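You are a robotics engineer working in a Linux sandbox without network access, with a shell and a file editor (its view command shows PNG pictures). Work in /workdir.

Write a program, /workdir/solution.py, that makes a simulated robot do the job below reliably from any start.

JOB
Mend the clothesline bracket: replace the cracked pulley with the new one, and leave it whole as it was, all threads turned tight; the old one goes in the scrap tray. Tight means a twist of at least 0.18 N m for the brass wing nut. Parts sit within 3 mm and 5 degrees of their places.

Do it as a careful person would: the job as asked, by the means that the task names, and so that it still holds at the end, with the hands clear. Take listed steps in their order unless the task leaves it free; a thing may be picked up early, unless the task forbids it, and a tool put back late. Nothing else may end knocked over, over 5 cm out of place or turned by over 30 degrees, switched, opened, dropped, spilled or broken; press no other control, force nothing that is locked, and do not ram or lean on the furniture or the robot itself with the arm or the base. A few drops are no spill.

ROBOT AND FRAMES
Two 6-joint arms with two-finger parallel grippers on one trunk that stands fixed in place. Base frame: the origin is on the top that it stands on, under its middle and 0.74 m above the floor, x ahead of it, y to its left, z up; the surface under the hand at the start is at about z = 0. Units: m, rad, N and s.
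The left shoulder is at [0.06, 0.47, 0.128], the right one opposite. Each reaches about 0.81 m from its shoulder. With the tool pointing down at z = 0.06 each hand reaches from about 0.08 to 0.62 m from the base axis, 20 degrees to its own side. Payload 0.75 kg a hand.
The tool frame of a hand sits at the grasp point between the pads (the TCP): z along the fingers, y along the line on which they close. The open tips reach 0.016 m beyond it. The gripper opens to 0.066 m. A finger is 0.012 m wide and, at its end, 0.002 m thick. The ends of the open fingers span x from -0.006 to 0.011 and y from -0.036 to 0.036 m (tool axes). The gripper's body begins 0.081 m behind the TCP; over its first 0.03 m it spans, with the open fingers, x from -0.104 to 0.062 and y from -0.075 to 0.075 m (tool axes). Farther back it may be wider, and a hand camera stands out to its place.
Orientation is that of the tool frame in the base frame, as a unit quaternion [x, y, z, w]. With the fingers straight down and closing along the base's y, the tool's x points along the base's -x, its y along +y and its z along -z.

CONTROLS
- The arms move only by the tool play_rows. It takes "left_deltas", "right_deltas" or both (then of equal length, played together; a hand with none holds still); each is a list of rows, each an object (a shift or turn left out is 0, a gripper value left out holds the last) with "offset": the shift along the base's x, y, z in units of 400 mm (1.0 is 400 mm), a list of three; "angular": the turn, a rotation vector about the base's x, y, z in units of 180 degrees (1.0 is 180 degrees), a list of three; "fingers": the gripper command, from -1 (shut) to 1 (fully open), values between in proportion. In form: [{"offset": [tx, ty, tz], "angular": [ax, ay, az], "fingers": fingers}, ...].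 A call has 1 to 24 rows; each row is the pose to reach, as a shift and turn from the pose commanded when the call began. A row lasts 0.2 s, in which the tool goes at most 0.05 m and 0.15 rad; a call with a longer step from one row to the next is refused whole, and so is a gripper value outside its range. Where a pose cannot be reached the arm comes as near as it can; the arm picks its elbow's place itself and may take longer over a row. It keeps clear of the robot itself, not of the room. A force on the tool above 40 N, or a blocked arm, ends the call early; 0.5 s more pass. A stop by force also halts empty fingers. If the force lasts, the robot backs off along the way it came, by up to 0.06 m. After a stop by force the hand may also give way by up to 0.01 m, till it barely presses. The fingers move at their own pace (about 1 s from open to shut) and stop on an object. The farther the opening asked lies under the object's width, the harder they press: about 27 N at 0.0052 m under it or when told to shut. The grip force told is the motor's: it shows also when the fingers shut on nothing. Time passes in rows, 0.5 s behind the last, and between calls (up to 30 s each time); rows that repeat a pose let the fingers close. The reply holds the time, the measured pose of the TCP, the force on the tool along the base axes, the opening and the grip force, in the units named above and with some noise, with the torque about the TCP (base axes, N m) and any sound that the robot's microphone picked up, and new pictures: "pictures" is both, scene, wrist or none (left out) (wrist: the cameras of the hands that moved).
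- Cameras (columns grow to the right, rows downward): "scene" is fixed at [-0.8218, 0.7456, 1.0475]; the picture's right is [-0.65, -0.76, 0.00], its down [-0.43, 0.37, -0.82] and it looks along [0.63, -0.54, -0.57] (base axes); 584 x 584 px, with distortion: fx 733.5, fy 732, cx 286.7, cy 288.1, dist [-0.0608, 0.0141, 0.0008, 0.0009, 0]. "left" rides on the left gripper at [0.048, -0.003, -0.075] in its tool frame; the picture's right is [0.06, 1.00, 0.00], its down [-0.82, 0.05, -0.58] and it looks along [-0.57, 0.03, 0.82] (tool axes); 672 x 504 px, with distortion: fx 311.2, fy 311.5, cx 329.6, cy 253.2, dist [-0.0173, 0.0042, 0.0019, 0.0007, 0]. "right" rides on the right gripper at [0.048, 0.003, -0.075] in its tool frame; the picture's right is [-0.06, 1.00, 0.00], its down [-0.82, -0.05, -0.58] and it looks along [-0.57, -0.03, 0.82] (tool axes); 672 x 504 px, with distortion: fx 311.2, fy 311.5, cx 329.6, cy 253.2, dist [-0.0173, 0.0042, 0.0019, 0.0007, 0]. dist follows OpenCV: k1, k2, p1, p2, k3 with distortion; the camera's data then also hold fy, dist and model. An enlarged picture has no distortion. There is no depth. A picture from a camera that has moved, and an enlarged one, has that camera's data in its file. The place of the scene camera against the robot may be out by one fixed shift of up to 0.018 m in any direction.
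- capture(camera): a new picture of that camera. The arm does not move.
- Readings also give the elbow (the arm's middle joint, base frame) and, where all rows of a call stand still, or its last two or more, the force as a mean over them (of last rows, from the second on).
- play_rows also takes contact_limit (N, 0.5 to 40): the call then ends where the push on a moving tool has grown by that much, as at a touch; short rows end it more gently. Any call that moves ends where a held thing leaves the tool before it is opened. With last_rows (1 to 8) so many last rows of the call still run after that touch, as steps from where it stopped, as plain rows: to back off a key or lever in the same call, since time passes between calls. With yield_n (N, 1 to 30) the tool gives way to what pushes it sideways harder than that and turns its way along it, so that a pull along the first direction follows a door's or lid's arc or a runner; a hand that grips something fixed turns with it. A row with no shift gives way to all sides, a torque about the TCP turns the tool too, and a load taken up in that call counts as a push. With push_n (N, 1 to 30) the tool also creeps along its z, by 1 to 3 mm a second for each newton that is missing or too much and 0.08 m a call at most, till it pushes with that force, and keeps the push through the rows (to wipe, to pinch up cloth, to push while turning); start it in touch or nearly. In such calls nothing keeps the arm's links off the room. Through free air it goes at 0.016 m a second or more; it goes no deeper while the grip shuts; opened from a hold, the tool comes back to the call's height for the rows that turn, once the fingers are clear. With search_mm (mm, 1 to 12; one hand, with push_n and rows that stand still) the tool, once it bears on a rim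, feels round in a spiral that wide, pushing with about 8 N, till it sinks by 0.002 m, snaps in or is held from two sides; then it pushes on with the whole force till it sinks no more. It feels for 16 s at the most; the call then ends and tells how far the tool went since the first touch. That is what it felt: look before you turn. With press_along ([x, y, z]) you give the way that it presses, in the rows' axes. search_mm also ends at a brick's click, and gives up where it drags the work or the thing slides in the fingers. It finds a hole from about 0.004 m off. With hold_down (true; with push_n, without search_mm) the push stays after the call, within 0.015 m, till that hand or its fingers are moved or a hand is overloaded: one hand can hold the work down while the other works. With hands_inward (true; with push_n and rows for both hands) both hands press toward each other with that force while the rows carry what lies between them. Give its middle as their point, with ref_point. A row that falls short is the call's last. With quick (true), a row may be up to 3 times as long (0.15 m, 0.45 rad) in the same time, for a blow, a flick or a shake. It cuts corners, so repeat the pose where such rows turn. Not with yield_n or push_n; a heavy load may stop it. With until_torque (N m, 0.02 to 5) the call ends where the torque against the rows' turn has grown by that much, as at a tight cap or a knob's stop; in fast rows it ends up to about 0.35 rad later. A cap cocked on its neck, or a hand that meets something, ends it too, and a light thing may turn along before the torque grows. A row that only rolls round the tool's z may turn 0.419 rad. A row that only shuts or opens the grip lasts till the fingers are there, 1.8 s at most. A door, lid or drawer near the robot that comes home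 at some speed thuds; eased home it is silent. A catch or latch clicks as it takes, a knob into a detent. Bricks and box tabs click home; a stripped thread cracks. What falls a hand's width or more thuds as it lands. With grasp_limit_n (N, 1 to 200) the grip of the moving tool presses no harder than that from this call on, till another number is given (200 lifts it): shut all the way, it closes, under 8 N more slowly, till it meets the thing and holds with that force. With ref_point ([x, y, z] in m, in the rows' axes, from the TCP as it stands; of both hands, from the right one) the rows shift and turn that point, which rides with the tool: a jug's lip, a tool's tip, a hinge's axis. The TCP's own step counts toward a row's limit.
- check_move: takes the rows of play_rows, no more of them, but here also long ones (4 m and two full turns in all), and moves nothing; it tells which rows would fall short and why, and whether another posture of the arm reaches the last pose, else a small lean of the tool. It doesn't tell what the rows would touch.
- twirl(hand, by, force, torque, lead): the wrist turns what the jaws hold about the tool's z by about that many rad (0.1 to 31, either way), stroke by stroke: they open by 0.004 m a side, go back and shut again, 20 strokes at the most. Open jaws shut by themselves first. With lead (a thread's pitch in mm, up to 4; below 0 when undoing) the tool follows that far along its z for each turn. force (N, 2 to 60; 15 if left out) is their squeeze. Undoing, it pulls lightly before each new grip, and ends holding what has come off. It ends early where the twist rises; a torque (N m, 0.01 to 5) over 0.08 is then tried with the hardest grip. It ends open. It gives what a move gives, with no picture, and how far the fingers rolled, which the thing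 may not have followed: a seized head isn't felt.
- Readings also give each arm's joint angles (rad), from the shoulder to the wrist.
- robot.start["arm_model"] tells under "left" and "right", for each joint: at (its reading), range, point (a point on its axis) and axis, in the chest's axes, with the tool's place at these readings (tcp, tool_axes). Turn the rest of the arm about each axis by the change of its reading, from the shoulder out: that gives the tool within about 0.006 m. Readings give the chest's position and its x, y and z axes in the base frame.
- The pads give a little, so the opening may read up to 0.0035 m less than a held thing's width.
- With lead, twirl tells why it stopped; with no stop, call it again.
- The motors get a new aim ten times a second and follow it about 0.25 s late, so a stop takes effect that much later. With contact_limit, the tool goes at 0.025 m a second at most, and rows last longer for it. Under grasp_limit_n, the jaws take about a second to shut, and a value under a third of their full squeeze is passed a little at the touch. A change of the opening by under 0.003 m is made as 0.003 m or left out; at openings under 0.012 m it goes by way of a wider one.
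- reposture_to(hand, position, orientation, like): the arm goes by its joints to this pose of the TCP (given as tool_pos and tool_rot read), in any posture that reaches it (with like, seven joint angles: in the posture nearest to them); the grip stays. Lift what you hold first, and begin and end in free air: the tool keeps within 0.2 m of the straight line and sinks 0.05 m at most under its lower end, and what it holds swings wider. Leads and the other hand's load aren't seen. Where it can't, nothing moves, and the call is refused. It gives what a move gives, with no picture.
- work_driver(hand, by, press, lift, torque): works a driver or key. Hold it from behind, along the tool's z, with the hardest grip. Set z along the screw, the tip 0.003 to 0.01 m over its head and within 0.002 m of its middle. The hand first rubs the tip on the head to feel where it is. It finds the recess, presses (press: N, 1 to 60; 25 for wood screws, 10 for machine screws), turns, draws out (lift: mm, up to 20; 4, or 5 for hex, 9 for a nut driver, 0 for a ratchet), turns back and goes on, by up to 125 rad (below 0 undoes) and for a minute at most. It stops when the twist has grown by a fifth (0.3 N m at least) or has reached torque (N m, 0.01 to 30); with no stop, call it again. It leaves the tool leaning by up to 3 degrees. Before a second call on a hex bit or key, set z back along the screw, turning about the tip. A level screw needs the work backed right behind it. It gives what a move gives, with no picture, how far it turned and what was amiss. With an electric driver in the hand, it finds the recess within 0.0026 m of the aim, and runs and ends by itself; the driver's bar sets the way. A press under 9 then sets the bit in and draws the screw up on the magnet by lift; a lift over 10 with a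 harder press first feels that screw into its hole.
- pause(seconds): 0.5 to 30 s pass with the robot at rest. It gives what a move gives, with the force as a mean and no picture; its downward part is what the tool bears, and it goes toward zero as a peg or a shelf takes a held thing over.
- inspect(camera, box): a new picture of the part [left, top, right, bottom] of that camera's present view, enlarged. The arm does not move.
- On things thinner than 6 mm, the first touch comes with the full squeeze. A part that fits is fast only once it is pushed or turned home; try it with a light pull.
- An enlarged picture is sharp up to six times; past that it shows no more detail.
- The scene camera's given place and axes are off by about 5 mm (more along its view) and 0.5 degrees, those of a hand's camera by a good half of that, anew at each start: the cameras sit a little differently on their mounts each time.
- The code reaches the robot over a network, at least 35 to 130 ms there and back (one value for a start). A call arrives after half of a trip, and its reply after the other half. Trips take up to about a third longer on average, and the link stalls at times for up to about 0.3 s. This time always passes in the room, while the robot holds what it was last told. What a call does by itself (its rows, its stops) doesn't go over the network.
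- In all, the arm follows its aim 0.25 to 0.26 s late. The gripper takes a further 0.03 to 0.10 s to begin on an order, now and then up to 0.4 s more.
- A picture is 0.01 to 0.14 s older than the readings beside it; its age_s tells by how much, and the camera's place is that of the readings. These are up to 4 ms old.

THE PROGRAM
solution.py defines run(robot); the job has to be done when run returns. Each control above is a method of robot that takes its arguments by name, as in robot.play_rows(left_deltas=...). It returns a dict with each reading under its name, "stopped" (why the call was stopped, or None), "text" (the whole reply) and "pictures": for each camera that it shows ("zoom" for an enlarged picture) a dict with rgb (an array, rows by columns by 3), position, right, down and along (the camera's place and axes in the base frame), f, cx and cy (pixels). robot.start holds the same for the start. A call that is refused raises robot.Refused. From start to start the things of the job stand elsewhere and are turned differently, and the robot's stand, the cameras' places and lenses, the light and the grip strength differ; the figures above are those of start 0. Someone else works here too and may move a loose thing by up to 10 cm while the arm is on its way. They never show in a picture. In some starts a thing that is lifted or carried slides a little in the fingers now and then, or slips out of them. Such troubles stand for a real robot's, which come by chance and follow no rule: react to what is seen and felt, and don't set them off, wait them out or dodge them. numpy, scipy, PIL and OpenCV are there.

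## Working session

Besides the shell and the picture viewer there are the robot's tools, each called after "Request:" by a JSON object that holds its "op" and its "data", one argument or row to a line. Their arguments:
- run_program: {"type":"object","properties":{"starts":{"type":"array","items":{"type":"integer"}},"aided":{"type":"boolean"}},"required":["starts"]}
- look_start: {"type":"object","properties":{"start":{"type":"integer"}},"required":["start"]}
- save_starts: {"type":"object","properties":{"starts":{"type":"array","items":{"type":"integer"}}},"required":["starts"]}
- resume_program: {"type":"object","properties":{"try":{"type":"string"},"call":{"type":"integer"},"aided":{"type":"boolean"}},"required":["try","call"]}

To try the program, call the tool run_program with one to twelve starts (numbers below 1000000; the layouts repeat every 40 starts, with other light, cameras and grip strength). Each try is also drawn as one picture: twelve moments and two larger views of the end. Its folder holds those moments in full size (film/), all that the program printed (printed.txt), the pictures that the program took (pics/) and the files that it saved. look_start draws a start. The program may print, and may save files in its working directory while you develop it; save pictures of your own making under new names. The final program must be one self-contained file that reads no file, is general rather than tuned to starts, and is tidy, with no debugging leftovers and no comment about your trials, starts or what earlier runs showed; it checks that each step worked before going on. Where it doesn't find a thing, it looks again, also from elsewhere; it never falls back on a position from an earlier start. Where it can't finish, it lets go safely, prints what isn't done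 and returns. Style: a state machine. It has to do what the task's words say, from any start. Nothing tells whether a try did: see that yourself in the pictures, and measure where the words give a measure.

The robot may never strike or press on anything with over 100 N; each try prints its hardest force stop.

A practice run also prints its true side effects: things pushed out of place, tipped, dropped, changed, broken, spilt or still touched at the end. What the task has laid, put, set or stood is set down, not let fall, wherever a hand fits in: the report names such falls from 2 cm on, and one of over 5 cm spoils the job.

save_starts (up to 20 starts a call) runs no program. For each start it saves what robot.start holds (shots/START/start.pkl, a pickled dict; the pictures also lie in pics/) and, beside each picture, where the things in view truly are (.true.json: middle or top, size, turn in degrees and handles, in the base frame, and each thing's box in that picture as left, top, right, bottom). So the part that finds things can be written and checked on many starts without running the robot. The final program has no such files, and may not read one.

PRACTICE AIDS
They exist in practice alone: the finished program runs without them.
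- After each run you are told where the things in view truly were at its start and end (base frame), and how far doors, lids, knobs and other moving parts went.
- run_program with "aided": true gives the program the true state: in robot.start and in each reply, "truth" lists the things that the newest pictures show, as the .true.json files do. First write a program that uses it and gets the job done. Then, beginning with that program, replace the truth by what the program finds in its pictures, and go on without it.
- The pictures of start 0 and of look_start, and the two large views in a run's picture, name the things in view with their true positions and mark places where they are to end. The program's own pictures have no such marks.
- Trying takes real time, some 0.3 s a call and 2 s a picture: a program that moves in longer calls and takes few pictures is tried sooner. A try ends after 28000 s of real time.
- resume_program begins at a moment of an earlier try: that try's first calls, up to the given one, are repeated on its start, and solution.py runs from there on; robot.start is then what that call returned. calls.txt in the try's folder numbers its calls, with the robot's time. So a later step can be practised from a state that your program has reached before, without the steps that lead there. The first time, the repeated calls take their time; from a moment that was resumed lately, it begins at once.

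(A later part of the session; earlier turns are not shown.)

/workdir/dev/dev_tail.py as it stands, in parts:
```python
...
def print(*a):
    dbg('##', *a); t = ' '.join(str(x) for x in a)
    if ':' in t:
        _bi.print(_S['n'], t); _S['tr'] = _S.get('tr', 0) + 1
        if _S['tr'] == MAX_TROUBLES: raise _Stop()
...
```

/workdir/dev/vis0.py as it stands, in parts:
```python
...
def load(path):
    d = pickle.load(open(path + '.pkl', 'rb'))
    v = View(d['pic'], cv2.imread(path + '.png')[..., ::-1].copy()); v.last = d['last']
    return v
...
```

```bash
cd /workdir/dev; cat scan.py | head -60; python3 scan.py 026 2>&1 | cut -c1-220 | head -120
```

```text
import sys, re, glob, numpy as np
# scan.py RUN : slides in the hand, things that moved, big errors, put costs
for f in sorted(glob.glob(f'/workdir/runs/{sys.argv[1]}_start*/dbg.txt')):
    out, last, state, true = [], None, '', {}
    for l in open(f):
        n = l.split()[0] if l.strip() else ''
        if '##' in l: state = l.split('##')[1].strip()[:14]; last = None
        m = re.search(r'hold (.*?) True .*?\] \[(.*?)\] y(\S+) t(\S+)', l)
        if m:
            p = np.array(eval(m[2])); t = float(m[4])
            if last is not None and (np.linalg.norm(p - last[0]) > 2.0 or abs(t - last[1]) > 5): out.append(f'slide@{n} {m[1][:6]} {(p - last[0]).round(1).tolist()} t{t - last[1]:.0f}')
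            last = p, t
        if re.search(r'(hold|follow) .* False', l): out.append(f"FAIL@{n} {l.split()[2]} {l.split()[3]}")
        m = re.search(r'(follow|search|hold) (.*?) (True|False) .*TRUE \[(.*?)\].*err \[(.*?)\]', l)
        if m:
            e = np.array(eval(m[5])); c = np.array(eval(m[4]))
            if m[3] == 'True' and np.linalg.norm(e) > 18: out.append(f'ERR@{n} {m[2][:6]} {e.round().tolist()}')
            if m[1] != 'hold' and m[2] != 'wing nut' and true.get(m[2]) is not None and np.linalg.norm(c - true[m[2]]) > 15: out.append(f'moved@{n} {m[2][:7]} {(c - true[m[2]]).round().tolist()}')
            true[m[2]] = c if m[1] != 'hold' else None
        m = re.search(r'settle \d .*? t\S+ \[(.*?)\] F \[(.*?)\]', l)
        if m and np.linalg.norm(eval(m[1])) > 4: out.append(f'bump@{n} {state} [{m[1]}]')
    print(f.split('/')[-2], '; '.join(out[:14]))
026_start102 moved@368 scrap t [-26.0, 10.0, 0.0]
026_start103 moved@363 scrap t [-19.0, 8.0, 0.0]
026_start104 bump@447 mount keeper b [1.1, 0.1, -6.0]
026_start105 FAIL@158 follow wing; bump@348 scrap cracked  [0.5, 1.7, -5.4]; FAIL@479 follow wing; FAIL@531 follow wing; FAIL@538 follow wing; FAIL@543 follow wing; FAIL@550 follow wing; FAIL@559 follow wing; FAIL@566 fo
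026_start106 
026_start110 bump@459 scrap cracked  [11.8, 2.5, 8.4]
026_start112 FAIL@275 hold wing; FAIL@391 follow new; moved@391 new pul [59.0, -68.0, 0.0]; slide@437 new pu [0.7, 0.0, -0.5] t6; slide@475 keeper [-0.2, -0.1, -0.3] t6; slide@554 wing n [-1.2, 0.0, 2.8] t-1
026_start114 FAIL@371 follow cracked; FAIL@440 hold cracked; FAIL@450 follow cracked; bump@502 mount new pull [-1.6, 2.7, -2.6]; FAIL@635 follow wing; FAIL@642 follow wing
026_start116 
026_start92 bump@855 tighten wing n [-1.5, -2.6, -3.3]
026_start93 moved@384 scrap t [36.0, -3.0, 0.0]; bump@831 tighten wing n [-0.4, -1.7, 3.6]
026_start98 slide@451 keeper [0.1, 0.0, 3.5] t0
```

```bash
cd /workdir/dev; cat dev_tail.py; ls ../runs/026_start105 | grep -i FAIL
```

```text
# ---- development instrumentation (not part of the final program) ----
import pickle as _pk, time as _time, builtins as _bi, os as _os
np.set_printoptions(precision=4, suppress=True, linewidth=250)
_LOG = open('dbg.txt', 'w'); _S = {'n': 0, 't': 0, 'truth': None, 'shot': 0, 'last': None, 'pic': None}
def dbg(*a): _bi.print('%4d %6.1f' % (_S['n'], _S['t']), *a, file=_LOG, flush=True)
class _Stop(Exception): pass
def print(*a):
    dbg('##', *a); t = ' '.join(str(x) for x in a)
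    if ':' in t:
        _bi.print(_S['n'], t); _S['tr'] = _S.get('tr', 0) + 1
        if _S['tr'] == MAX_TROUBLES: raise _Stop()
MAX_TROUBLES = 5
def _mm(v): return (np.asarray(v) * 1e3).round(1).tolist()
class _Rec:
    def __init__(s, robot): s._r = robot; s.start = robot.start; s.Refused = robot.Refused
    def __getattr__(s, name):
        f = getattr(s._r, name)
        def call(**k):
            _S['n'] += 1
            try: r = f(**k)
            except s.Refused as e: dbg('   REFUSED', name, str(e)[:200]); raise
            _S['t'] = r.get('time', _S['t'])
            if _S['t'] > 2700: dbg('## TIME'); raise _Stop()
            if name == 'capture': _S['truth'] = r.get('truth'); _S['pic'] = list(r['pictures'].values())[0]
            if name == 'check_move' and 'fall short' in r['text']: dbg('   check:', r['text'][:400])
            if name == 'play_rows':
                h = 'left' if 'left_deltas' in k else 'right'
                x = [l for l in r['text'].split('\n') if not l.startswith(('left_', 'right_', 'chest', 'time', 'truth', 'stops so')) and 'joints allow' not in l]
                o = {a: b for a, b in k.items() if 'deltas' not in a and a != 'press_along'}
                if x or o or np.linalg.norm(r[h + '_force']) > 22: dbg('   play', h, len(k[h + '_deltas']), o, _mm(r[h + '_tool_pos']), 'F', r[h + '_force'], 'Tz', r[h + '_torque'][2], 'w', r[h + '_width'], [l[:110] for l in x] or '')
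            return r
        return call
def _true(th, pose):
    key = {'wing nut': 'brass wing nut', 'new pulley': 'pulley'}.get(th.name, th.name)
    T = [t for t in _S['truth'] or [] if t['name'] == key and 'centre' in t]
    if not T or pose is None: return ''
    t = min(T, key=lambda t: np.linalg.norm(t['centre'] - pose[:3, 3])); c = apply(pose, UP * th.kind.height / 2)
    return 'TRUE %s y%d t%d err %s' % (_mm(t['centre']), t['yaw'], t['tilt'], _mm(c - t['centre']))
def _p(pose): return 'None' if pose is None else '%s y%.0f t%.1f' % (_mm(pose[:3, 3]), np.degrees(yaw_of(pose)), np.degrees(min(tilt_of(pose), np.pi - tilt_of(pose))))
def _save(view, body, pose, held, tag, ok):
    if not hasattr(view, 'pic') or (ok and not _os.environ.get('ALL') and not SAVE_ALL): return
    pic = view.pic; K = np.eye(3); K[:2, :2] = np.diag(view.focus); K[:2, 2] = view.centre
    name = 'v%04d_%s%s' % (view.n, tag, '' if ok else '_FAIL')
    im = cv2.undistort(np.ascontiguousarray(pic['rgb']), K, np.array(pic['dist'], float))[..., ::-1].copy()
    for c, P, p, n in view.outline(body, pose, held):
        for a, b in zip(p, view.edges(c, p, n, 2)): cv2.circle(im, (int(round(a[0])), int(round(a[1]))), 0, (255, 255, 0) if abs(b) < 1.2 else (255, 0, 255), -1)
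    cv2.imwrite(name + '.jpg', im, [1, 92])
    if not ok: _pk.dump(dict(pic=pic, gains=view.arm.gains, pose=view.pose, tool=view.tool, below=[([tuple(p) for p in b], w) for b, w in view.below], above=[([tuple(p) for p in b], w) for b, w in view.above], body=[tuple(p) for p in body], where=pose, held=held), open(name + '.pkl', 'wb'))
def _wrap(cls, name):
    def deco(g):
        f = getattr(cls, name); raw = cls.__dict__[name]
        h = lambda *a, **k: g(f, *a, **k)
        h.__name__ = name
        setattr(cls, name, staticmethod(h) if isinstance(raw, staticmethod) else h)
    return deco
@_wrap(Arm, 'view')
def _(f, s, picture=None):
    v = f(s, picture); v.pic = picture or _S['pic']; v.n = _S['n']; return v
@_wrap(View, 'fit')
def _(f, s, *a, **k):
    r = f(s, *a, **k); _S['fit'] = '%.2f/%d' % (r.support, r.edges); _S['fits'] = _S.get('fits', []) + [_S['fit']]; return r
@_wrap(Room, 'align')
def _(f, s, view):
    a = view.arm; b = inverse(s.bracket) @ a.where(view.joints); _S['fits'] = []; ok = f(s, view)
    e = gap(inverse(s.bracket) @ a.where(view.joints), b)
    dbg('   align', a.side, ok, _S['fits'], _mm(e[:3]), np.degrees(e[3:]).round(1).tolist())
    if SAVE_ALL > 1: s.furnish(view, s.assembly()[1], bracket=False); _save(view, s.assembly()[0], s.bracket, False, 'align', True)
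    return ok
@_wrap(Room, 'follow')
def _(f, s, view, th):
    b = th.pose; _S['fits'] = []; ok = f(s, view, th)
    dbg('  follow', th.name, ok, _S['fits'], _p(th.pose), 'd', _mm(th.pose[:3, 3] - b[:3, 3]), 'tool', _mm(apply(inverse(view.tool), th.pose[:3, 3])), _true(th, th.pose)); _save(view, th.kind.body, th.pose, False, 'follow', ok); return ok
@_wrap(Room, 'search')
def _(f, s, views, th):
    _S['fits'] = []; ok = f(s, views, th); dbg('  search', th.name, ok, _S['fits'][:8], _p(th.pose), _true(th, th.pose))
    if len(views) == 1 and th.pose is not None: _save(views[0], th.kind.body, th.pose, False, 'search', ok)
    return ok
@_wrap(Room, 'measure_hold')
def _(f, s, view, th):
    _S['fits'] = []; ok = f(s, view, th); w = view.tool @ th.in_hand
    dbg('  hold', th.name, ok, _S['fits'], _p(th.in_hand), 'w', view.width, 'at', _p(w), _true(th, w)); _save(view, th.kind.body, w, True, 'hold', ok); return ok
@_wrap(Job, 'watch_load')
def _(f, s, arm):
    o = f(s, arm); dbg('   offset', _mm(o)); return o
@_wrap(Arm, 'settle')
def _(f, s, pose, *a):
    n = _S['n']; f(s, pose, *a); dbg('   settle', _S['n'] - n, _p(pose), _mm(s.pose[:3, 3] - pose[:3, 3]), 'F', s.force.tolist())
@_wrap(Arm, 'twist')
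def _(f, s, pivot, angle, *a, **k):
    r = f(s, pivot, angle, *a, **k); dbg('   twist %.2f' % angle, 'Tz', s.torque[2], 'F', s.force.tolist(), 'w', s.width, 'j7 %.2f' % s.joints[5]); return r
@_wrap(Arm, 'shift')
def _(f, s, d, *a, **k):
    p = s.pose[:3, 3]; r = f(s, d, *a, **k); dbg('   shift', _mm(d), '->', _mm(s.pose[:3, 3] - p), 'F', s.force.tolist(), 'w', s.width, r); return r
@_wrap(Arm, 'rise')
def _(f, s, h):
    p = s.pose; f(s, h); dbg('   rise', 'in tool axes', _mm(apply(inverse(p), s.pose[:3, 3])), 'F', s.force.tolist())
for _n in ('transfer', 'put', 'strokes', 'drag'):
    @_wrap(Planner, _n)
    def _(f, s, *a, _n=_n):
        t = _time.process_time(); m = f(s, *a); dbg(' plan', _n, 'none' if m.arm is None else '%s %.2f %s %s' % (m.arm.side, m.cost, _p(m.pose), m.way.round(2)), '%.1fs' % (_time.process_time() - t)); return m
@_wrap(Planner, 'route')
def _(f, s, arm, pose):
    t = _time.process_time(); r = f(s, arm, pose); dbg('  route', arm.side, [(arm.where(q)[:3, 3] * 1e3).round().astype(int).tolist() for q in r], '%.1fs' % (_time.process_time() - t)); return r
SAVE_ALL = 0
def run(robot):
    job = Job(_Rec(robot))
    try: job.run()
    except _Stop: pass
    except Exception:
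        import traceback; dbg(traceback.format_exc()); _bi.print(traceback.format_exc()[-600:])
    dbg('bracket', _p(job.room.bracket), [a.slack for a in job.arms])
    _bi.print('calls', _S['n'], 'time', _S['t'])
v0158_follow_FAIL.jpg
v0158_follow_FAIL.pkl
v0158_search_FAIL.jpg
v0158_search_FAIL.pkl
v0479_follow_FAIL.jpg
v0479_follow_FAIL.pkl
v0531_follow_FAIL.jpg
v0531_follow_FAIL.pkl
v0531_search_FAIL.jpg
v0531_search_FAIL.pkl
v0538_follow_FAIL.jpg
v0538_follow_FAIL.pkl
v0543_follow_FAIL.jpg
v0543_follow_FAIL.pkl
v0543_search_FAIL.jpg
v0543_search_FAIL.pkl
v0550_follow_FAIL.jpg
v0550_follow_FAIL.pkl
v0550_search_FAIL.jpg
v0550_search_FAIL.pkl
v0559_follow_FAIL.jpg
v0559_follow_FAIL.pkl
v0559_search_FAIL.jpg
v0559_search_FAIL.pkl
v0566_follow_FAIL.jpg
v0566_follow_FAIL.pkl
v0566_search_FAIL.jpg
v0566_search_FAIL.pkl
v0575_follow_FAIL.jpg
v0575_follow_FAIL.pkl
v0575_search_FAIL.jpg
v0575_search_FAIL.pkl
v0582_follow_FAIL.jpg
v0582_follow_FAIL.pkl
v0582_search_FAIL.jpg
v0582_search_FAIL.pkl
v0591_follow_FAIL.jpg
v0591_follow_FAIL.pkl
v0591_search_FAIL.jpg
v0591_search_FAIL.pkl
```

```bash
cd /workdir/runs/026_start105; awk '$1>=145 && $1<=175' dbg.txt | cut -c1-230; echo ...;  awk '$1>=474 && $1<=545' dbg.txt | grep -v '   play' | cut -c1-230; cd /workdir/dev; python3 mont.py pics/m.png 3 0.8 ../runs/026_start105/v0158_follow_FAIL.jpg ../runs/026_start105/v0479_follow_FAIL.jpg ../runs/026_start105/v0531_follow_FAIL.jpg ../runs/026_start105/v0538_follow_FAIL.jpg ../runs/026_start105/v0543_follow_FAIL.jpg ../runs/026_start105/v0550_follow_FAIL.jpg; ls pics | head; cat mont.py
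```

```text
 145  298.9   hold wing nut True ['0.86/100'] [1.7, -0.0, 19.7] y1 t0.6 w 0.0133 at [151.5, -251.1, 135.3] y-91 t2.3 TRUE [147.0, -247.0, 145.0] y89 t2 err [4.7, -3.7, 0.8]
 146  298.9  plan put right 0.39 [271.4, -225.0, 19.7] y-90 t0.6 [0. 0. 1.] 0.1s
 147  298.9   route right [[151, -245, 160], [271, -225, 150], [271, -225, 70]] 0.8s
 150  303.5    align right False ['1.00/16'] [0.0, 0.0, 0.0] [0.0, 0.0, 0.0]
 150  303.5   hold wing nut True ['0.82/96'] [2.0, 0.0, 19.0] y0 t0.5 w 0.0133 at [271.4, -227.3, 53.4] y-90 t1.9 TRUE [267.0, -222.0, 64.0] y90 t1 err [4.5, -5.0, -0.1]
 152  311.2    settle 2 [271.4, -224.7, 53.0] y-90 t0.5 [0.4, -0.4, -0.9] F [-1.0, -0.5, -1.4]
 153  315.1    settle 1 [271.4, -224.7, 23.0] y-90 t0.5 [0.1, -1.0, 0.5] F [0.7, 0.7, -2.2]
 154  316.3    shift [-0.0, -0.0, -8.0] -> [2.0, 3.0, -2.8] F [-1.1, -0.6, 2.0] w 0.0133 True
 155  317.9    play right 7 {'contact_limit': 1} [267.6, -218.3, 20.8] F [0.1, 0.1, 0.3] Tz -0.02 w 0.0133 ['stopped in row 5 (right hand): the force on the tool changed by as much as was asked; the commanded pose now l']
 155  317.9    shift [-0.0, -0.0, -6.0] -> [-0.3, -0.3, -1.6] F [0.1, 0.1, 0.3] w 0.0133 False
 157  320.9    rise in tool axes [3.8, 0.9, -48.5] F [0.2, 0.4, -2.9]
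 158  320.9    align right False ['0.00/0'] [0.0, 0.0, 0.0] [0.0, 0.0, 0.0]
 158  320.9   follow wing nut False ['0.60/51', '0.60/51', '0.60/51', '0.63/53'] [273.5, -225.0, 0.0] y-90 t0.8 d [0.0, 0.0, 0.0] tool [-4.8, -2.2, 67.0] TRUE [269.0, -222.0, 11.0] y90 t0 err [4.4, -3.0, -0.5]
 158  320.9   search wing nut False ['0.02/2', '0.00/0', '0.02/3', '0.03/3', '0.57/49', '0.21/18', '0.06/3', '0.09/4'] [273.5, -225.0, 0.0] y-90 t0.8 TRUE [269.0, -222.0, 11.0] y90 t0 err [4.4, -3.0, -0.5]
 158  320.9 ## unscrew: the wing nut is not where it was
 161  327.1    rise in tool axes [-0.2, -0.8, -48.7] F [1.0, 1.2, -2.9]
 161  327.1 ## find wing nut
 163  327.1   route right [[273, -223, 124], [273, -225, 200], [273, -225, 200]] 0.5s
 165  331.5    align right False ['0.00/0'] [0.0, 0.0, 0.0] [0.0, 0.0, 0.0]
 165  331.5   follow wing nut True ['0.69/34', '0.70/35'] [275.9, -230.0, -0.0] y-92 t0.0 d [2.4, -5.1, -0.0] tool [-5.8, 1.3, 193.9] TRUE [269.0, -222.0, 11.0] y90 t0 err [6.9, -8.0, -0.5]
 165  331.5 ## unscrew wing nut
 166  331.5  plan strokes right 2.99 [154.3, -67.9, 107.5] y-173 t0.0 [0. 0. 1.] 0.7s
 167  331.5   route right [[273, -225, 200], [154, -68, 182], [154, -68, 182]] 0.4s
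 169  335.1    align right True ['0.94/320'] [-2.0, 2.0, -0.6] [0.0, -0.8, 0.3]
 169  335.1   follow wing nut True ['0.80/67', '0.80/67'] [152.6, -65.4, 87.3] y90 t0.5 d [0.2, 0.0, -0.7] tool [0.3, 5.9, 91.5] TRUE [145.0, -65.0, 99.0] y-90 t0 err [7.6, -0.5, -1.2]
 173  348.7    settle 3 [152.7, -67.7, 132.8] y93 t0.0 [0.4, -1.1, -1.3] F [0.0, 1.5, -0.6]
 174  348.7    align right True ['0.95/339'] [1.5, -0.6, 0.3] [-0.0, 0.2, -0.2]
 174  348.7   follow wing nut True ['0.99/98', '0.99/98'] [152.4, -65.6, 88.8] y89 t0.5 d [-0.2, 0.0, 1.6] tool [2.5, -2.7, 42.9] TRUE [145.0, -65.0, 99.0] y-90 t0 err [7.3, -0.7, 0.3]
 175  353.2    settle 1 [152.5, -67.9, 108.3] y93 t0.0 [0.6, 0.4, 0.7] F [1.0, 3.5, 0.5]
...
 475  942.1  plan put right 1.25 [150.2, -239.5, 107.5] y-90 t0.0 [0. 0. 1.] 0.1s
 475  942.1  plan transfer right 0.02 [275.9, -227.7, 19.5] y-92 t0.0 [0. 0. 1.] 0.2s
 476  942.1   route right [[149, -149, 150], [276, -228, 120], [276, -228, 94]] 0.5s
 479  946.3    align right True ['1.00/55'] [1.3, -0.8, 3.7] [-0.4, -0.5, 0.1]
 479  946.3   follow wing nut False ['0.11/8', '0.58/41', '0.58/41', '0.16/11', '0.16/11'] [275.9, -230.0, -0.0] y-92 t0.0 d [0.0, 0.0, 0.0] tool [5.6, 1.9, 101.3] TRUE [269.0, -222.0, 11.0] y90 t0 err [6.9, -8.0, -0.5]
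 479  946.3   search wing nut True ['0.32/34', '0.29/31', '0.30/33', '0.35/36', '0.17/8', '0.14/6', '0.13/6', '0.13/6'] [277.2, -100.3, 0.0] y-91 t0.0 TRUE [269.0, -100.0, 11.0] y90 t0 err [8.2, -0.3, -0.5]
 479  946.3 ## mount wing nut
 481  946.3  plan put right 1.25 [150.3, -239.6, 107.5] y-90 t0.0 [0. 0. 1.] 0.1s
 481  946.3  plan transfer right 5.07 [277.2, -98.0, 19.5] y-91 t0.0 [0. 0. 1.] 0.2s
 482  946.3   route right [[277, -226, 98], [277, -98, 94], [277, -98, 94]] 0.4s
 484  952.6    align right False ['0.49/17'] [0.0, 0.0, 0.0] [0.0, 0.0, 0.0]
 484  952.6   follow wing nut True ['0.74/26', '0.75/27'] [275.1, -95.9, 0.3] y-90 t0.2 d [-2.0, 4.3, 0.3] tool [-7.0, 1.2, 91.6] TRUE [269.0, -100.0, 11.0] y90 t0 err [6.2, 4.1, -0.2]
 487  964.1    settle 3 [275.2, -93.6, 48.8] y-90 t0.2 [0.0, -0.2, -1.5] F [0.3, 0.6, -1.4]
 488  964.1    align right False ['0.00/0'] [0.0, 0.0, 0.0] [0.0, 0.0, 0.0]
 488  964.1   follow wing nut True ['0.75/39', '0.76/39'] [273.8, -96.6, 1.9] y-89 t0.5 d [-1.4, -0.6, 1.6] tool [0.9, 1.7, 45.4] TRUE [269.0, -100.0, 11.0] y90 t0 err [4.9, 3.4, 1.4]
 491  975.0    settle 3 [273.9, -94.3, 21.4] y-89 t0.5 [-0.6, -0.9, -1.1] F [-0.9, 0.0, -2.3]
 492  975.0    align right False ['0.00/0'] [0.0, 0.0, 0.0] [0.0, 0.0, 0.0]
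 492  975.0   follow wing nut True ['0.80/48', '0.79/49'] [272.8, -96.1, 1.6] y-88 t0.3 d [-1.0, 0.5, -0.3] tool [-0.6, 0.5, 18.8] TRUE [269.0, -100.0, 11.0] y90 t0 err [3.8, 3.9, 1.1]
 494  979.8    shift [0.0, 0.0, 50.0] -> [-1.1, -1.5, 42.6] F [1.2, 1.0, -3.1] w 0.0133 True
 495  979.8   hold wing nut True ['0.84/81'] [-0.7, -0.0, 18.8] y1 t2.6 w 0.0133 at [272.8, -97.5, 44.9] y-90 t1.7 TRUE [269.0, -101.0, 53.0] y90 t1 err [3.9, 3.2, 2.4]
 496  979.8  plan put right 1.37 [150.5, -241.8, 106.8] y-89 t2.6 [0. 0. 1.] 0.1s
 497  979.8   route right [[274, -95, 150], [150, -242, 151], [150, -242, 151]] 0.8s
 500  984.4    align right True ['0.93/272'] [1.0, 2.5, -3.8] [-0.4, 0.6, 0.1]
 500  984.4   hold wing nut True ['0.84/96'] [-1.0, -0.0, 19.5] y1 t0.6 w 0.0133 at [153.7, -238.0, 133.9] y-90 t2.1 TRUE [150.0, -242.0, 143.0] y90 t2 err [3.6, 4.4, 1.4]
 500  984.4    offset [2.5, 4.0, 45.9]
 502  992.1    settle 2 [151.3, -242.9, 128.0] y-89 t0.6 [-0.7, 0.0, 0.3] F [-2.4, -1.2, -1.4]
 503  992.1    align right True ['0.88/261'] [-0.9, -0.6, -0.0] [-0.1, 0.0, -0.3]
 503  992.1   hold wing nut True ['0.84/96'] [-0.9, -0.2, 19.5] y1 t0.9 w 0.0133 at [151.9, -244.6, 109.1] y-90 t0.5 TRUE [147.0, -248.0, 118.0] y90 t1 err [4.8, 3.4, 1.6]
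 503  992.1    offset [0.6, -2.7, 21.1]
 504  996.2    settle 1 [151.4, -242.8, 128.0] y-89 t0.9 [-0.1, 0.1, 0.1] F [-0.3, -2.1, -1.3]
 505  996.2    align right True ['0.90/263'] [0.1, -0.1, 0.2] [-0.1, -0.1, 0.0]
 505  996.2   hold wing nut True ['0.86/98'] [-1.0, -0.1, 19.6] y1 t0.5 w 0.0133 at [151.6, -243.4, 109.1] y-90 t0.4 TRUE [147.0, -247.0, 118.0] y90 t2 err [4.7, 3.6, 1.6]
 505  996.2    offset [0.3, -1.5, 21.1]
 508 1007.1    settle 3 [151.5, -242.9, 128.1] y-89 t0.5 [-0.2, 0.2, 0.4] F [-0.8, 0.0, 0.3]
 509 1007.1    align right True ['0.90/262'] [0.1, 0.2, -0.1] [0.0, 0.0, -0.0]
 509 1007.1   hold wing nut True ['0.84/96'] [-1.0, -0.1, 19.6] y1 t0.5 w 0.0133 at [151.6, -243.5, 108.6] y-90 t0.0 TRUE [147.0, -247.0, 118.0] y90 t2 err [4.6, 3.5, 1.1]
 509 1007.1    offset [0.2, -1.5, 20.6]
 512 1018.2    settle 3 [151.5, -242.9, 128.1] y-89 t0.5 [-0.5, -0.9, -1.0] F [-0.9, -1.2, 0.0]
 513 1018.2    align right True ['0.89/258'] [-0.1, -0.2, 0.1] [-0.0, 0.0, 0.0]
 513 1018.2   hold wing nut True ['0.84/96'] [-1.0, -0.1, 19.7] y1 t0.4 w 0.0133 at [151.2, -244.8, 107.4] y-90 t0.3 TRUE [147.0, -248.0, 117.0] y90 t2 err [4.2, 3.2, 0.9]
 513 1018.2    offset [-0.2, -2.8, 19.4]
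 514 1020.8    shift [-0.0, -0.0, -10.9] -> [0.3, 3.3, -5.2] F [-0.9, -1.0, 11.2] w 0.0133 True
 515 1020.8    align right True ['0.86/261'] [-0.2, -0.3, -0.1] [-0.1, 0.0, -0.1]
 515 1020.8   hold wing nut True ['0.86/98'] [-1.0, -0.1, 19.7] y1 t0.5 w 0.0133 at [152.1, -241.5, 102.5] y-90 t0.8 TRUE [147.0, -245.0, 112.0] y90 t2 err [5.1, 3.4, 1.0]
 515 1020.8    offset [0.7, 0.5, 14.5]
 516 1022.5    shift [-0.8, -0.5, -0.4] -> [-1.0, -0.1, -0.4] F [-0.6, -0.3, 8.1] w 0.0133 True
 517 1022.5    align right True ['0.88/266'] [-0.1, 0.0, 0.2] [-0.0, -0.0, -0.0]
 517 1022.5   hold wing nut True ['0.83/95'] [-1.0, -0.1, 19.6] y1 t0.5 w 0.0133 at [151.3, -241.5, 101.8] y-90 t0.9 TRUE [146.0, -245.0, 111.0] y90 t2 err [5.3, 3.3, 1.3]
 517 1022.5    offset [-0.1, 0.5, 13.8]
 518 1024.1    shift [0.3, -1.0, -0.4] -> [-0.5, -0.7, -2.3] F [-1.1, 3.1, 1.8] w 0.0133 True
 519 1024.1    align right True ['0.87/259'] [-0.1, -0.1, 0.1] [-0.1, -0.0, 0.0]
 519 1024.1   hold wing nut True ['0.86/98'] [-0.9, -0.1, 19.5] y1 t0.3 w 0.0133 at [150.7, -242.3, 99.9] y-90 t0.7 TRUE [146.0, -246.0, 109.0] y90 t2 err [4.7, 3.6, 1.4]
 519 1024.1    offset [-0.7, -0.3, 11.9]
 520 1026.0    shift [-0.0, -0.0, -3.6] -> [-0.5, 0.6, -3.4] F [-2.4, 1.3, 2.7] w 0.0133 True
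 521 1026.0    align right True ['0.87/258'] [0.1, -0.2, -0.2] [-0.0, 0.0, -0.0]
 521 1026.0   hold wing nut True ['0.87/99'] [-1.0, -0.1, 19.7] y1 t0.4 w 0.0133 at [150.5, -241.8, 96.2] y-90 t0.8 TRUE [146.0, -245.0, 106.0] y90 t2 err [4.5, 3.0, 0.7]
 521 1026.0    offset [-1.0, 0.1, 8.2]
 522 1028.0    shift [-0.0, -0.0, -6.0] -> [-0.2, -0.2, -0.7] F [-1.1, -1.5, -1.3] w 0.0133 False
 524 1031.2    rise in tool axes [-0.3, 0.1, -49.2] F [-0.7, 0.5, -3.1]
 525 1031.2    align right True ['0.93/328'] [1.4, 2.3, -0.5] [0.3, -0.0, 0.4]
 525 1031.2   follow wing nut True ['0.95/79', '0.94/80'] [150.5, -241.4, 95.0] y-90 t1.7 d [0.6, -1.4, -0.3] tool [-0.5, -3.3, 69.3] TRUE [145.0, -245.0, 105.0] y90 t0 err [5.2, 3.7, 0.5]
 525 1031.2 ## mount wing nut
 527 1031.2  plan put right 1.35 [152.0, -59.6, 107.5] y-90 t0.0 [0. 0. 1.] 0.1s
 527 1031.2  plan transfer right 0.05 [275.0, -100.1, 18.9] y-90 t0.1 [0. 0. 1.] 0.2s
 528 1031.2   route right [[148, -240, 170], [275, -100, 150], [275, -100, 94]] 0.9s
 531 1036.5    align right True ['0.94/47'] [-2.4, -6.8, 7.5] [-0.8, -0.6, 0.3]
 531 1036.5   follow wing nut False ['0.00/0', '0.00/0'] [274.9, -102.4, -0.6] y-90 t0.1 d [0.0, 0.0, 0.0] tool [2.8, 5.9, 103.8] TRUE [269.0, -222.0, 11.0] y90 t0 err [6.0, 119.6, -1.1]
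 531 1036.5   search wing nut False ['0.01/1', '0.00/0', '0.01/1', '0.00/0', '0.19/6', '0.04/1', '0.05/2', '0.03/1'] [274.9, -102.4, -0.6] y-90 t0.1 TRUE [269.0, -222.0, 11.0] y90 t0 err [6.0, 119.6, -1.1]
 531 1036.5 ## mount: the wing nut is not where it was
 534 1043.5    rise in tool axes [1.5, -0.2, -36.1] F [0.1, 1.0, -2.6]
 534 1043.5 ## find wing nut
 536 1043.5   route right [[282, -103, 151], [275, -102, 200], [275, -102, 200]] 0.6s
 538 1048.0    align right False ['0.00/0'] [0.0, 0.0, 0.0] [0.0, 0.0, 0.0]
 538 1048.0   follow wing nut False ['0.00/0', '0.02/1', '0.04/2', '0.02/1', '0.00/0', '0.02/1'] [274.9, -102.4, -0.6] y-90 t0.1 d [0.0, 0.0, 0.0] tool [2.6, 6.1, 190.6] TRUE [269.0, -222.0, 11.0] y90 t0 err [6.0, 119.6, -1.1]
 538 1048.0   search wing nut True ['0.49/18', '0.59/20', '0.49/17', '0.53/18', '0.88/44', '0.84/42', '0.84/42', '0.27/9'] [283.7, -221.6, 0.0] y-92 t0.0 TRUE [269.0, -222.0, 11.0] y90 t0 err [14.7, 0.4, -0.5]
 538 1048.0 ## mount wing nut
 540 1048.0  plan put right 1.49 [152.4, -64.4, 107.5] y90 t0.0 [0. 0. 1.] 0.1s
 540 1048.0  plan transfer right 0.08 [283.8, -219.3, 19.5] y-92 t0.0 [0. 0. 1.] 0.2s
 541 1048.0   route right [[275, -102, 200], [284, -219, 95], [284, -219, 95]] 0.5s
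 543 1056.9    align right False ['1.00/34'] [0.0, 0.0, 0.0] [0.0, 0.0, 0.0]
 543 1056.9   follow wing nut False ['0.49/38', '0.49/38', '0.49/38', '0.23/19', '0.19/14', '0.18/13'] [283.7, -221.6, 0.0] y-92 t0.0 d [0.0, 0.0, 0.0] tool [2.1, -1.8, 90.9] TRUE [269.0, -222.0, 11.0] y90 t0 err [14.7, 0.4, -0.5]
 543 1056.9   search wing nut False ['0.27/23', '0.25/19', '0.36/27', '0.36/31', '0.01/1', '0.00/0', '0.02/2', '0.00/0'] [283.7, -221.6, 0.0] y-92 t0.0 TRUE [269.0, -222.0, 11.0] y90 t0 err [14.7, 0.4, -0.5]
 543 1056.9 ## mount: the wing nut is not where it was
import sys, cv2, numpy as np
# usage: mont.py out cols scale files...
out, cols, sc = sys.argv[1], int(sys.argv[2]), float(sys.argv[3])
ims = []
for f in sys.argv[4:]:
    im = cv2.imread(f)
    if im is None: continue
    k = min(672 / im.shape[1], 504 / im.shape[0]) * sc
    im = cv2.resize(im, None, fx=k, fy=k, interpolation=cv2.INTER_AREA)
    c = np.zeros((int(504 * sc) + 1, int(672 * sc) + 1, 3), np.uint8); c[:im.shape[0], :im.shape[1]] = im[:c.shape[0], :c.shape[1]]
    cv2.putText(c, '/'.join(f.split('/')[-2:])[-34:], (3, c.shape[0] - 5), 0, 0.45, (0, 255, 255), 1)
    ims.append(c)
while len(ims) % cols: ims.append(np.zeros_like(ims[0]))
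cv2.imwrite(out, np.vstack([np.hstack(ims[i:i + cols]) for i in range(0, len(ims), cols)]))ls: cannot access 'pics': No such file or directory
```

```bash
cd /workdir/dev; ls /workdir/pics | head -3; mkdir -p /workdir/pics; R=../runs/026_start105; python3 - <<'E'
import cv2, numpy as np, pickle
R='/workdir/runs/026_start105/'
ims=[]
for n in ('0158','0479','0543'):
    im=cv2.imread(R+f'v{n}_follow_FAIL.jpg'); d=pickle.load(open(R+f'v{n}_follow_FAIL.pkl','rb'))
    p=np.linalg.inv(d['pose'])@d['where']@np.array([0,0,0.01,1]); u=int(p[0]/p[2]*311+330); v=int(p[1]/p[2]*311+253)
    raw=np.ascontiguousarray(d['pic']['rgb'][...,::-1])
    c=[cv2.resize(x[v-60:v+60,u-70:u+70],None,fx=3.5,fy=3.5,interpolation=cv2.INTER_CUBIC) for x in (im,raw)]
    ims.append(np.vstack(c)); print(d['gains'])
cv2.imwrite('/workdir/pics/m.png',np.hstack(ims))
E
cat t6.py
```

```text
m0.png
m1.png
m2.png
[1.17647059 1.25       1.47169811]
[1.17647059 1.25       1.47169811]
[1.17647059 1.25       1.47169811]
exec(open('tv.py').read())
tiles = []; R = int(__import__('os').environ.get('R', 62))
for f in sys.argv[1:]:
    n = f.replace('/workdir/runs/', '').replace('../runs/', '')[:-4]
    v, body, pose, held, d = loadfail(n)
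    s, p = v.match(body, pose if held else level(pose), 40, held)
    fit = v.fit(body, lambda x: moved(p, x), np.diag((0.01, 0.01, 0.004, 0.02, 0.02, 0.3)), None, held); p2 = moved(p, fit.values)
    print(n, '%.2f %.2f %d' % (s, fit.support, fit.edges), gap(p2, pose))
    c = v.pixels(apply(inverse(v.pose) @ p2, [0, 0, 0.01]))
    col = [q.colour for q in body if q.colour][0]
    tiles.append(np.hstack([crop(draw(v, v.pic, [(body, p2)], held), c, R, 124 / R), crop(np.dstack([v.shows[col] * np.uint8(255)] * 3), c, R, 124 / R)]))
while len(tiles) % 3: tiles.append(tiles[0] * 0)
cv2.imwrite('../pics/v.png', np.vstack([np.hstack(tiles[i:i + 3]) for i in range(0, len(tiles), 3)]))
```

View /workdir/pics/m.png

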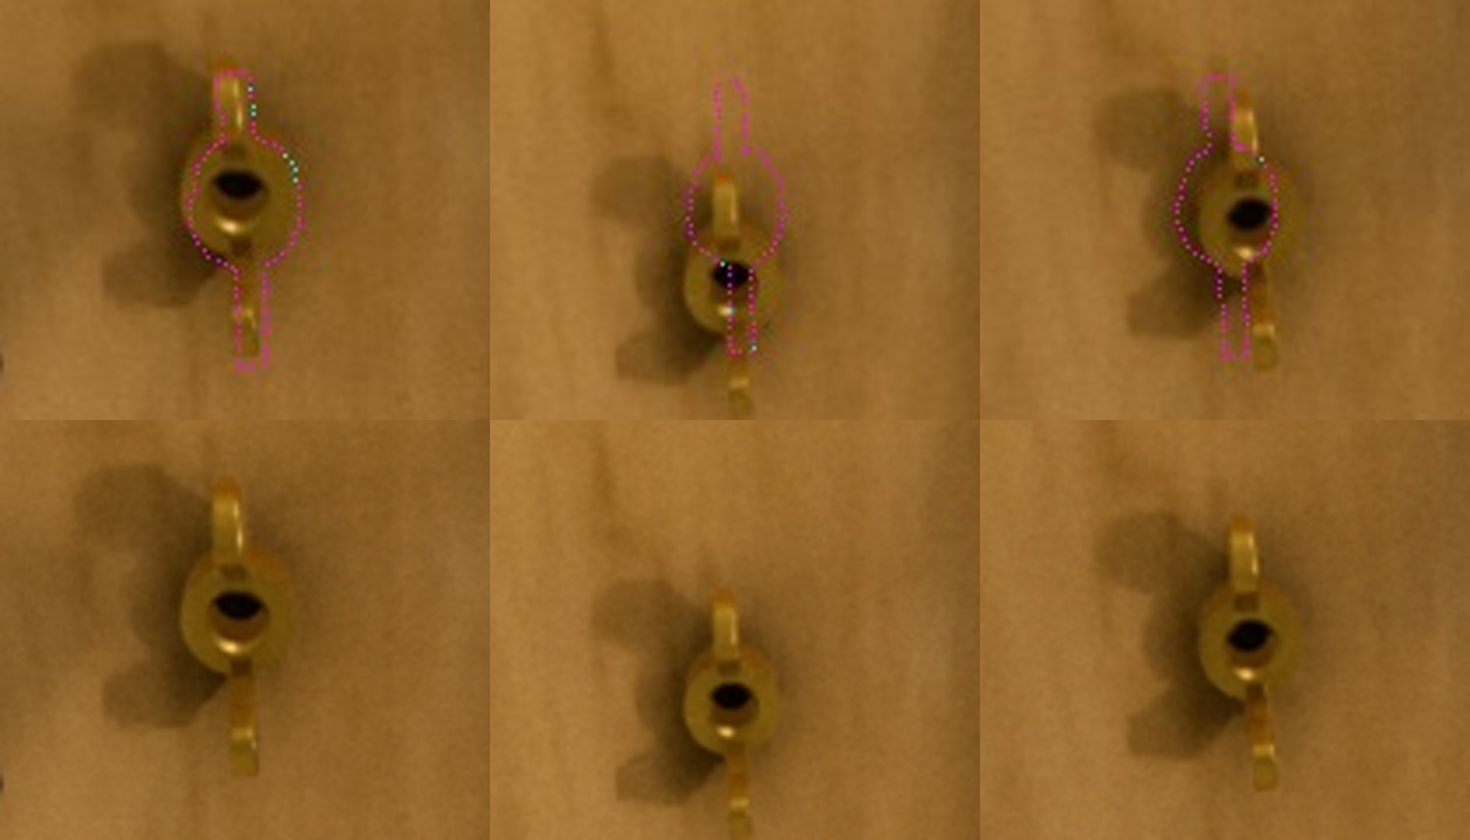

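```bash
cd /workdir/dev; cat tv.py; R=../runs/026_start105; python3 t6.py $R/v0158_follow_FAIL.pkl $R/v0479_follow_FAIL.pkl $R/v0543_follow_FAIL.pkl $R/v0559_follow_FAIL.pkl ../runs/026_start114/v0635_follow_FAIL.pkl ../runs/026_start112/v0275_hold_FAIL.pkl ../runs/026_start114/v0371_follow_FAIL.pkl ../runs/026_start114/v0440_hold_FAIL.pkl ../runs/026_start114/v0450_follow_FAIL.pkl; ls ../runs/*/*FAIL.pkl | wc -l
```

```text
# offline test helpers
import pickle, glob, time, sys, json
for f in ('00_head', '10_shapes', '20_sight', '30_arm', '40_room'): exec(open(f'/workdir/dev/src/{f}.py').read())
np.set_printoptions(precision=4, suppress=True, linewidth=200)
def loadpic(path):
    d = pickle.load(open(f'/workdir/runs/{path}.pkl', 'rb')); d['pic']['rgb'] = cv2.imread(f'/workdir/runs/{path}.png')[..., ::-1].copy(); return d
def toolpose(l, h): return frame(Rotation.from_quat(l[h + '_tool_rot']).as_matrix(), l[h + '_tool_pos'])
def draw(v, pic, items, held=False):
    K = np.eye(3); K[:2, :2] = np.diag(v.focus); K[:2, 2] = v.centre
    im = cv2.undistort(pic['rgb'], K, np.array(pic.get('dist', [0] * 5), float))[..., ::-1].copy()
    for body, pose in items:
        for c, P, p, n in v.outline(body, pose, held):
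            o = v.edges(c, p, n, 2)
            for a, b in zip(p, o): im[int(round(a[1])), int(round(a[0]))] = (255, 255, 0) if abs(b) < 1.2 else (255, 0, 255)
    return im
def loadfail(path):
    d = pickle.load(open(f'/workdir/runs/{path}.pkl', 'rb')); v = View(d['pic'], d['gains']); v.pose, v.tool = d['pose'], d['tool']
    P = lambda b: [Part(*p) for p in b]
    v.below = [(P(b), w) for b, w in d['below']]; v.above = [(P(b), w) for b, w in d['above']]; v.pic = d['pic']
    return v, P(d['body']), d['where'], d['held'], d
def undist(v, pic, gains=np.ones(3)):
    K = np.eye(3); K[:2, :2] = np.diag(v.focus); K[:2, 2] = v.centre
    return np.clip(cv2.undistort(np.ascontiguousarray(pic['rgb']), K, np.array(pic.get('dist', [0] * 5), float)) * gains, 0, 255).astype(np.uint8)
def crop(im, c, r=60, k=4):
    p = np.pad(im, [(r, r), (r, r)] + [(0, 0)] * (im.ndim - 2)); x, y = np.clip(np.round(c).astype(int), 0, [im.shape[1], im.shape[0]])
    return cv2.resize(p[y:y + 2 * r, x:x + 2 * r], None, fx=k, fy=k, interpolation=cv2.INTER_NEAREST)
026_start105/v0158_follow_FAIL 0.64 0.60 51 [ 0.0008 -0.0024  0.0002 -0.021   0.0149 -0.0027]
026_start105/v0479_follow_FAIL 0.62 0.58 41 [ 0.0012  0.0098  0.0019 -0.004   0.0089  0.0175]
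026_start105/v0543_follow_FAIL 0.57 0.49 38 [-0.0032  0.0014  0.0019 -0.0022 -0.0227  0.0291]
026_start105/v0559_follow_FAIL 0.61 0.60 45 [-0.0053  0.0038  0.0002  0.0051 -0.0142  0.0381]
026_start114/v0635_follow_FAIL 0.00 0.00 0 [-0.0055 -0.008  -0.     -0.0045 -0.0051 -0.    ]
026_start112/v0275_hold_FAIL 0.63 0.62 70 [-0.0001  0.0002  0.0004  0.008   0.0015  0.0065]
026_start114/v0371_follow_FAIL 0.59 0.52 73 [ 0.0002  0.0008 -0.0008 -0.0043 -0.0041  0.0027]
026_start114/v0440_hold_FAIL 0.66 0.59 89 [ 0.0002 -0.     -0.0003  0.0041  0.0012  0.0144]
026_start114/v0450_follow_FAIL 0.72 0.63 80 [ 0.0007  0.0004 -0.001   0.015   0.0014 -0.0326]
244
```

View /workdir/pics/v.png

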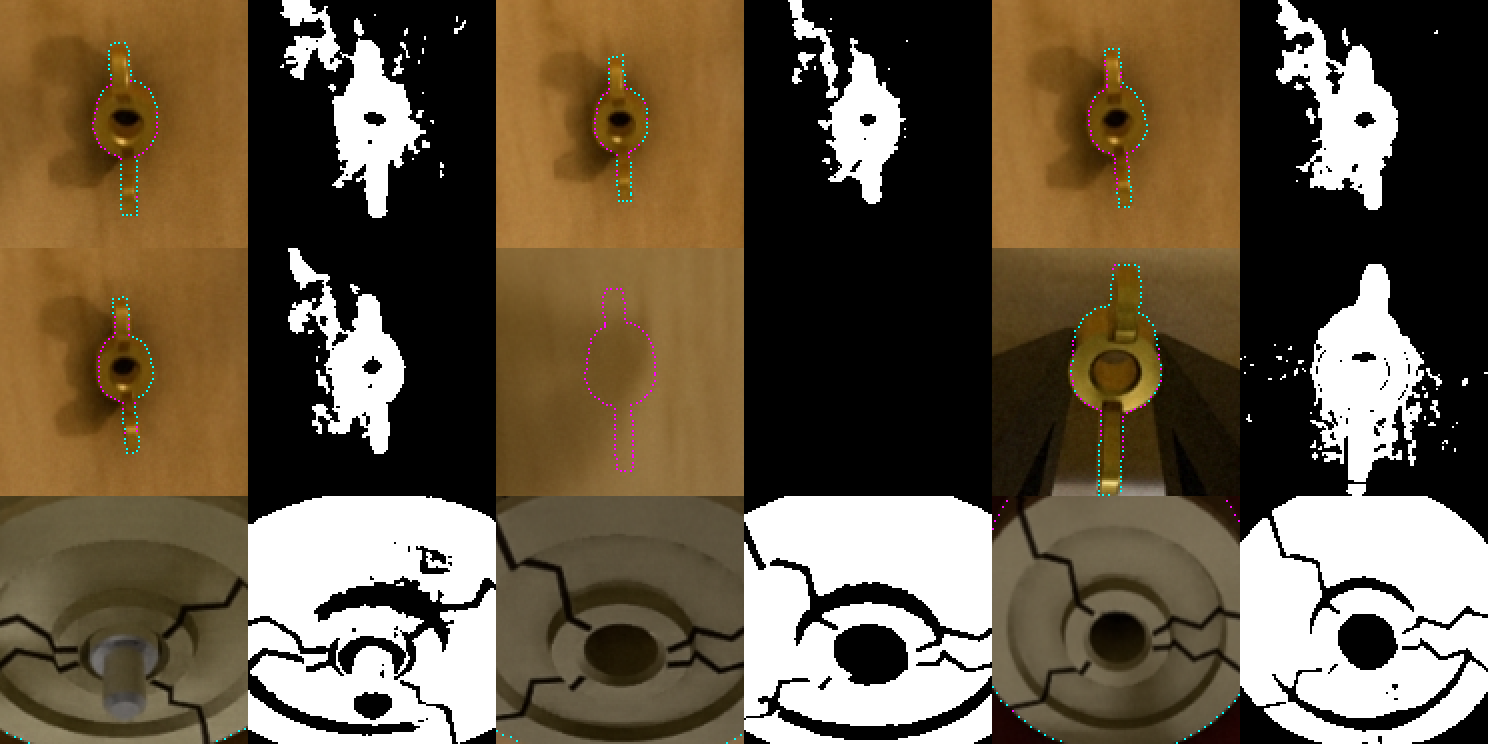

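```bash
cd /workdir/runs; ls 026_start105/pics | head -8; ls 026_start105/pics | wc -l; cat $(ls 026_start105/pics/*.json | sed -n 30p) | head -c 1500; echo; head -5 026_start105/calls.txt; ls -d 0* | tr '\n' ' '; df -h /workdir | tail -1; nproc
```

```text
000_left.json
000_left.png
000_right.json
000_right.png
000_scene.json
000_scene.png
003_left.json
003_left.png
238
{"position": [0.1521, -0.2028, 0.1886], "right": [0.9908, -0.125, -0.0507], "down": [-0.0761, -0.8281, 0.5555], "along": [-0.1114, -0.5465, -0.8299], "f": 311.2, "cx": 329.6, "cy": 253.2, "fy": 311.5, "dist": [-0.0173, 0.0042, 0.0019, 0.0007, 0], "model": "radial", "age_s": 0.073}
1 1.4 s play_rows
2 2.4 s play_rows
3 2.5 s capture
4 4.3 s play_rows
5 4.4 s capture
003_start0 004_start0 004_start3 004_start30 004_start6 005_start0 006_start0 007_start0 008_start0 009_start0 010_start0 011_start0 012_start0 013_start0 014_start0 015_start0 016_start0 017_start0 018_start0 019_start0 019_start13 019_start15 019_start22 019_start23 019_start25 019_start27 019_start3 019_start30 019_start33 020_start0 021_start0 022_start0 023_start0 023_start1 023_start12 023_start3 024_start0 024_start3 025_start40 025_start43 025_start44 025_start52 025_start53 025_start55 025_start61 025_start62 025_start63 025_start65 025_start66 025_start67 026_start102 026_start103 026_start104 026_start105 026_start106 026_start110 026_start112 026_start114 026_start116 026_start92 026_start93 026_start98 /dev/vda        252G  5.0G   77G   7% /
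2
```

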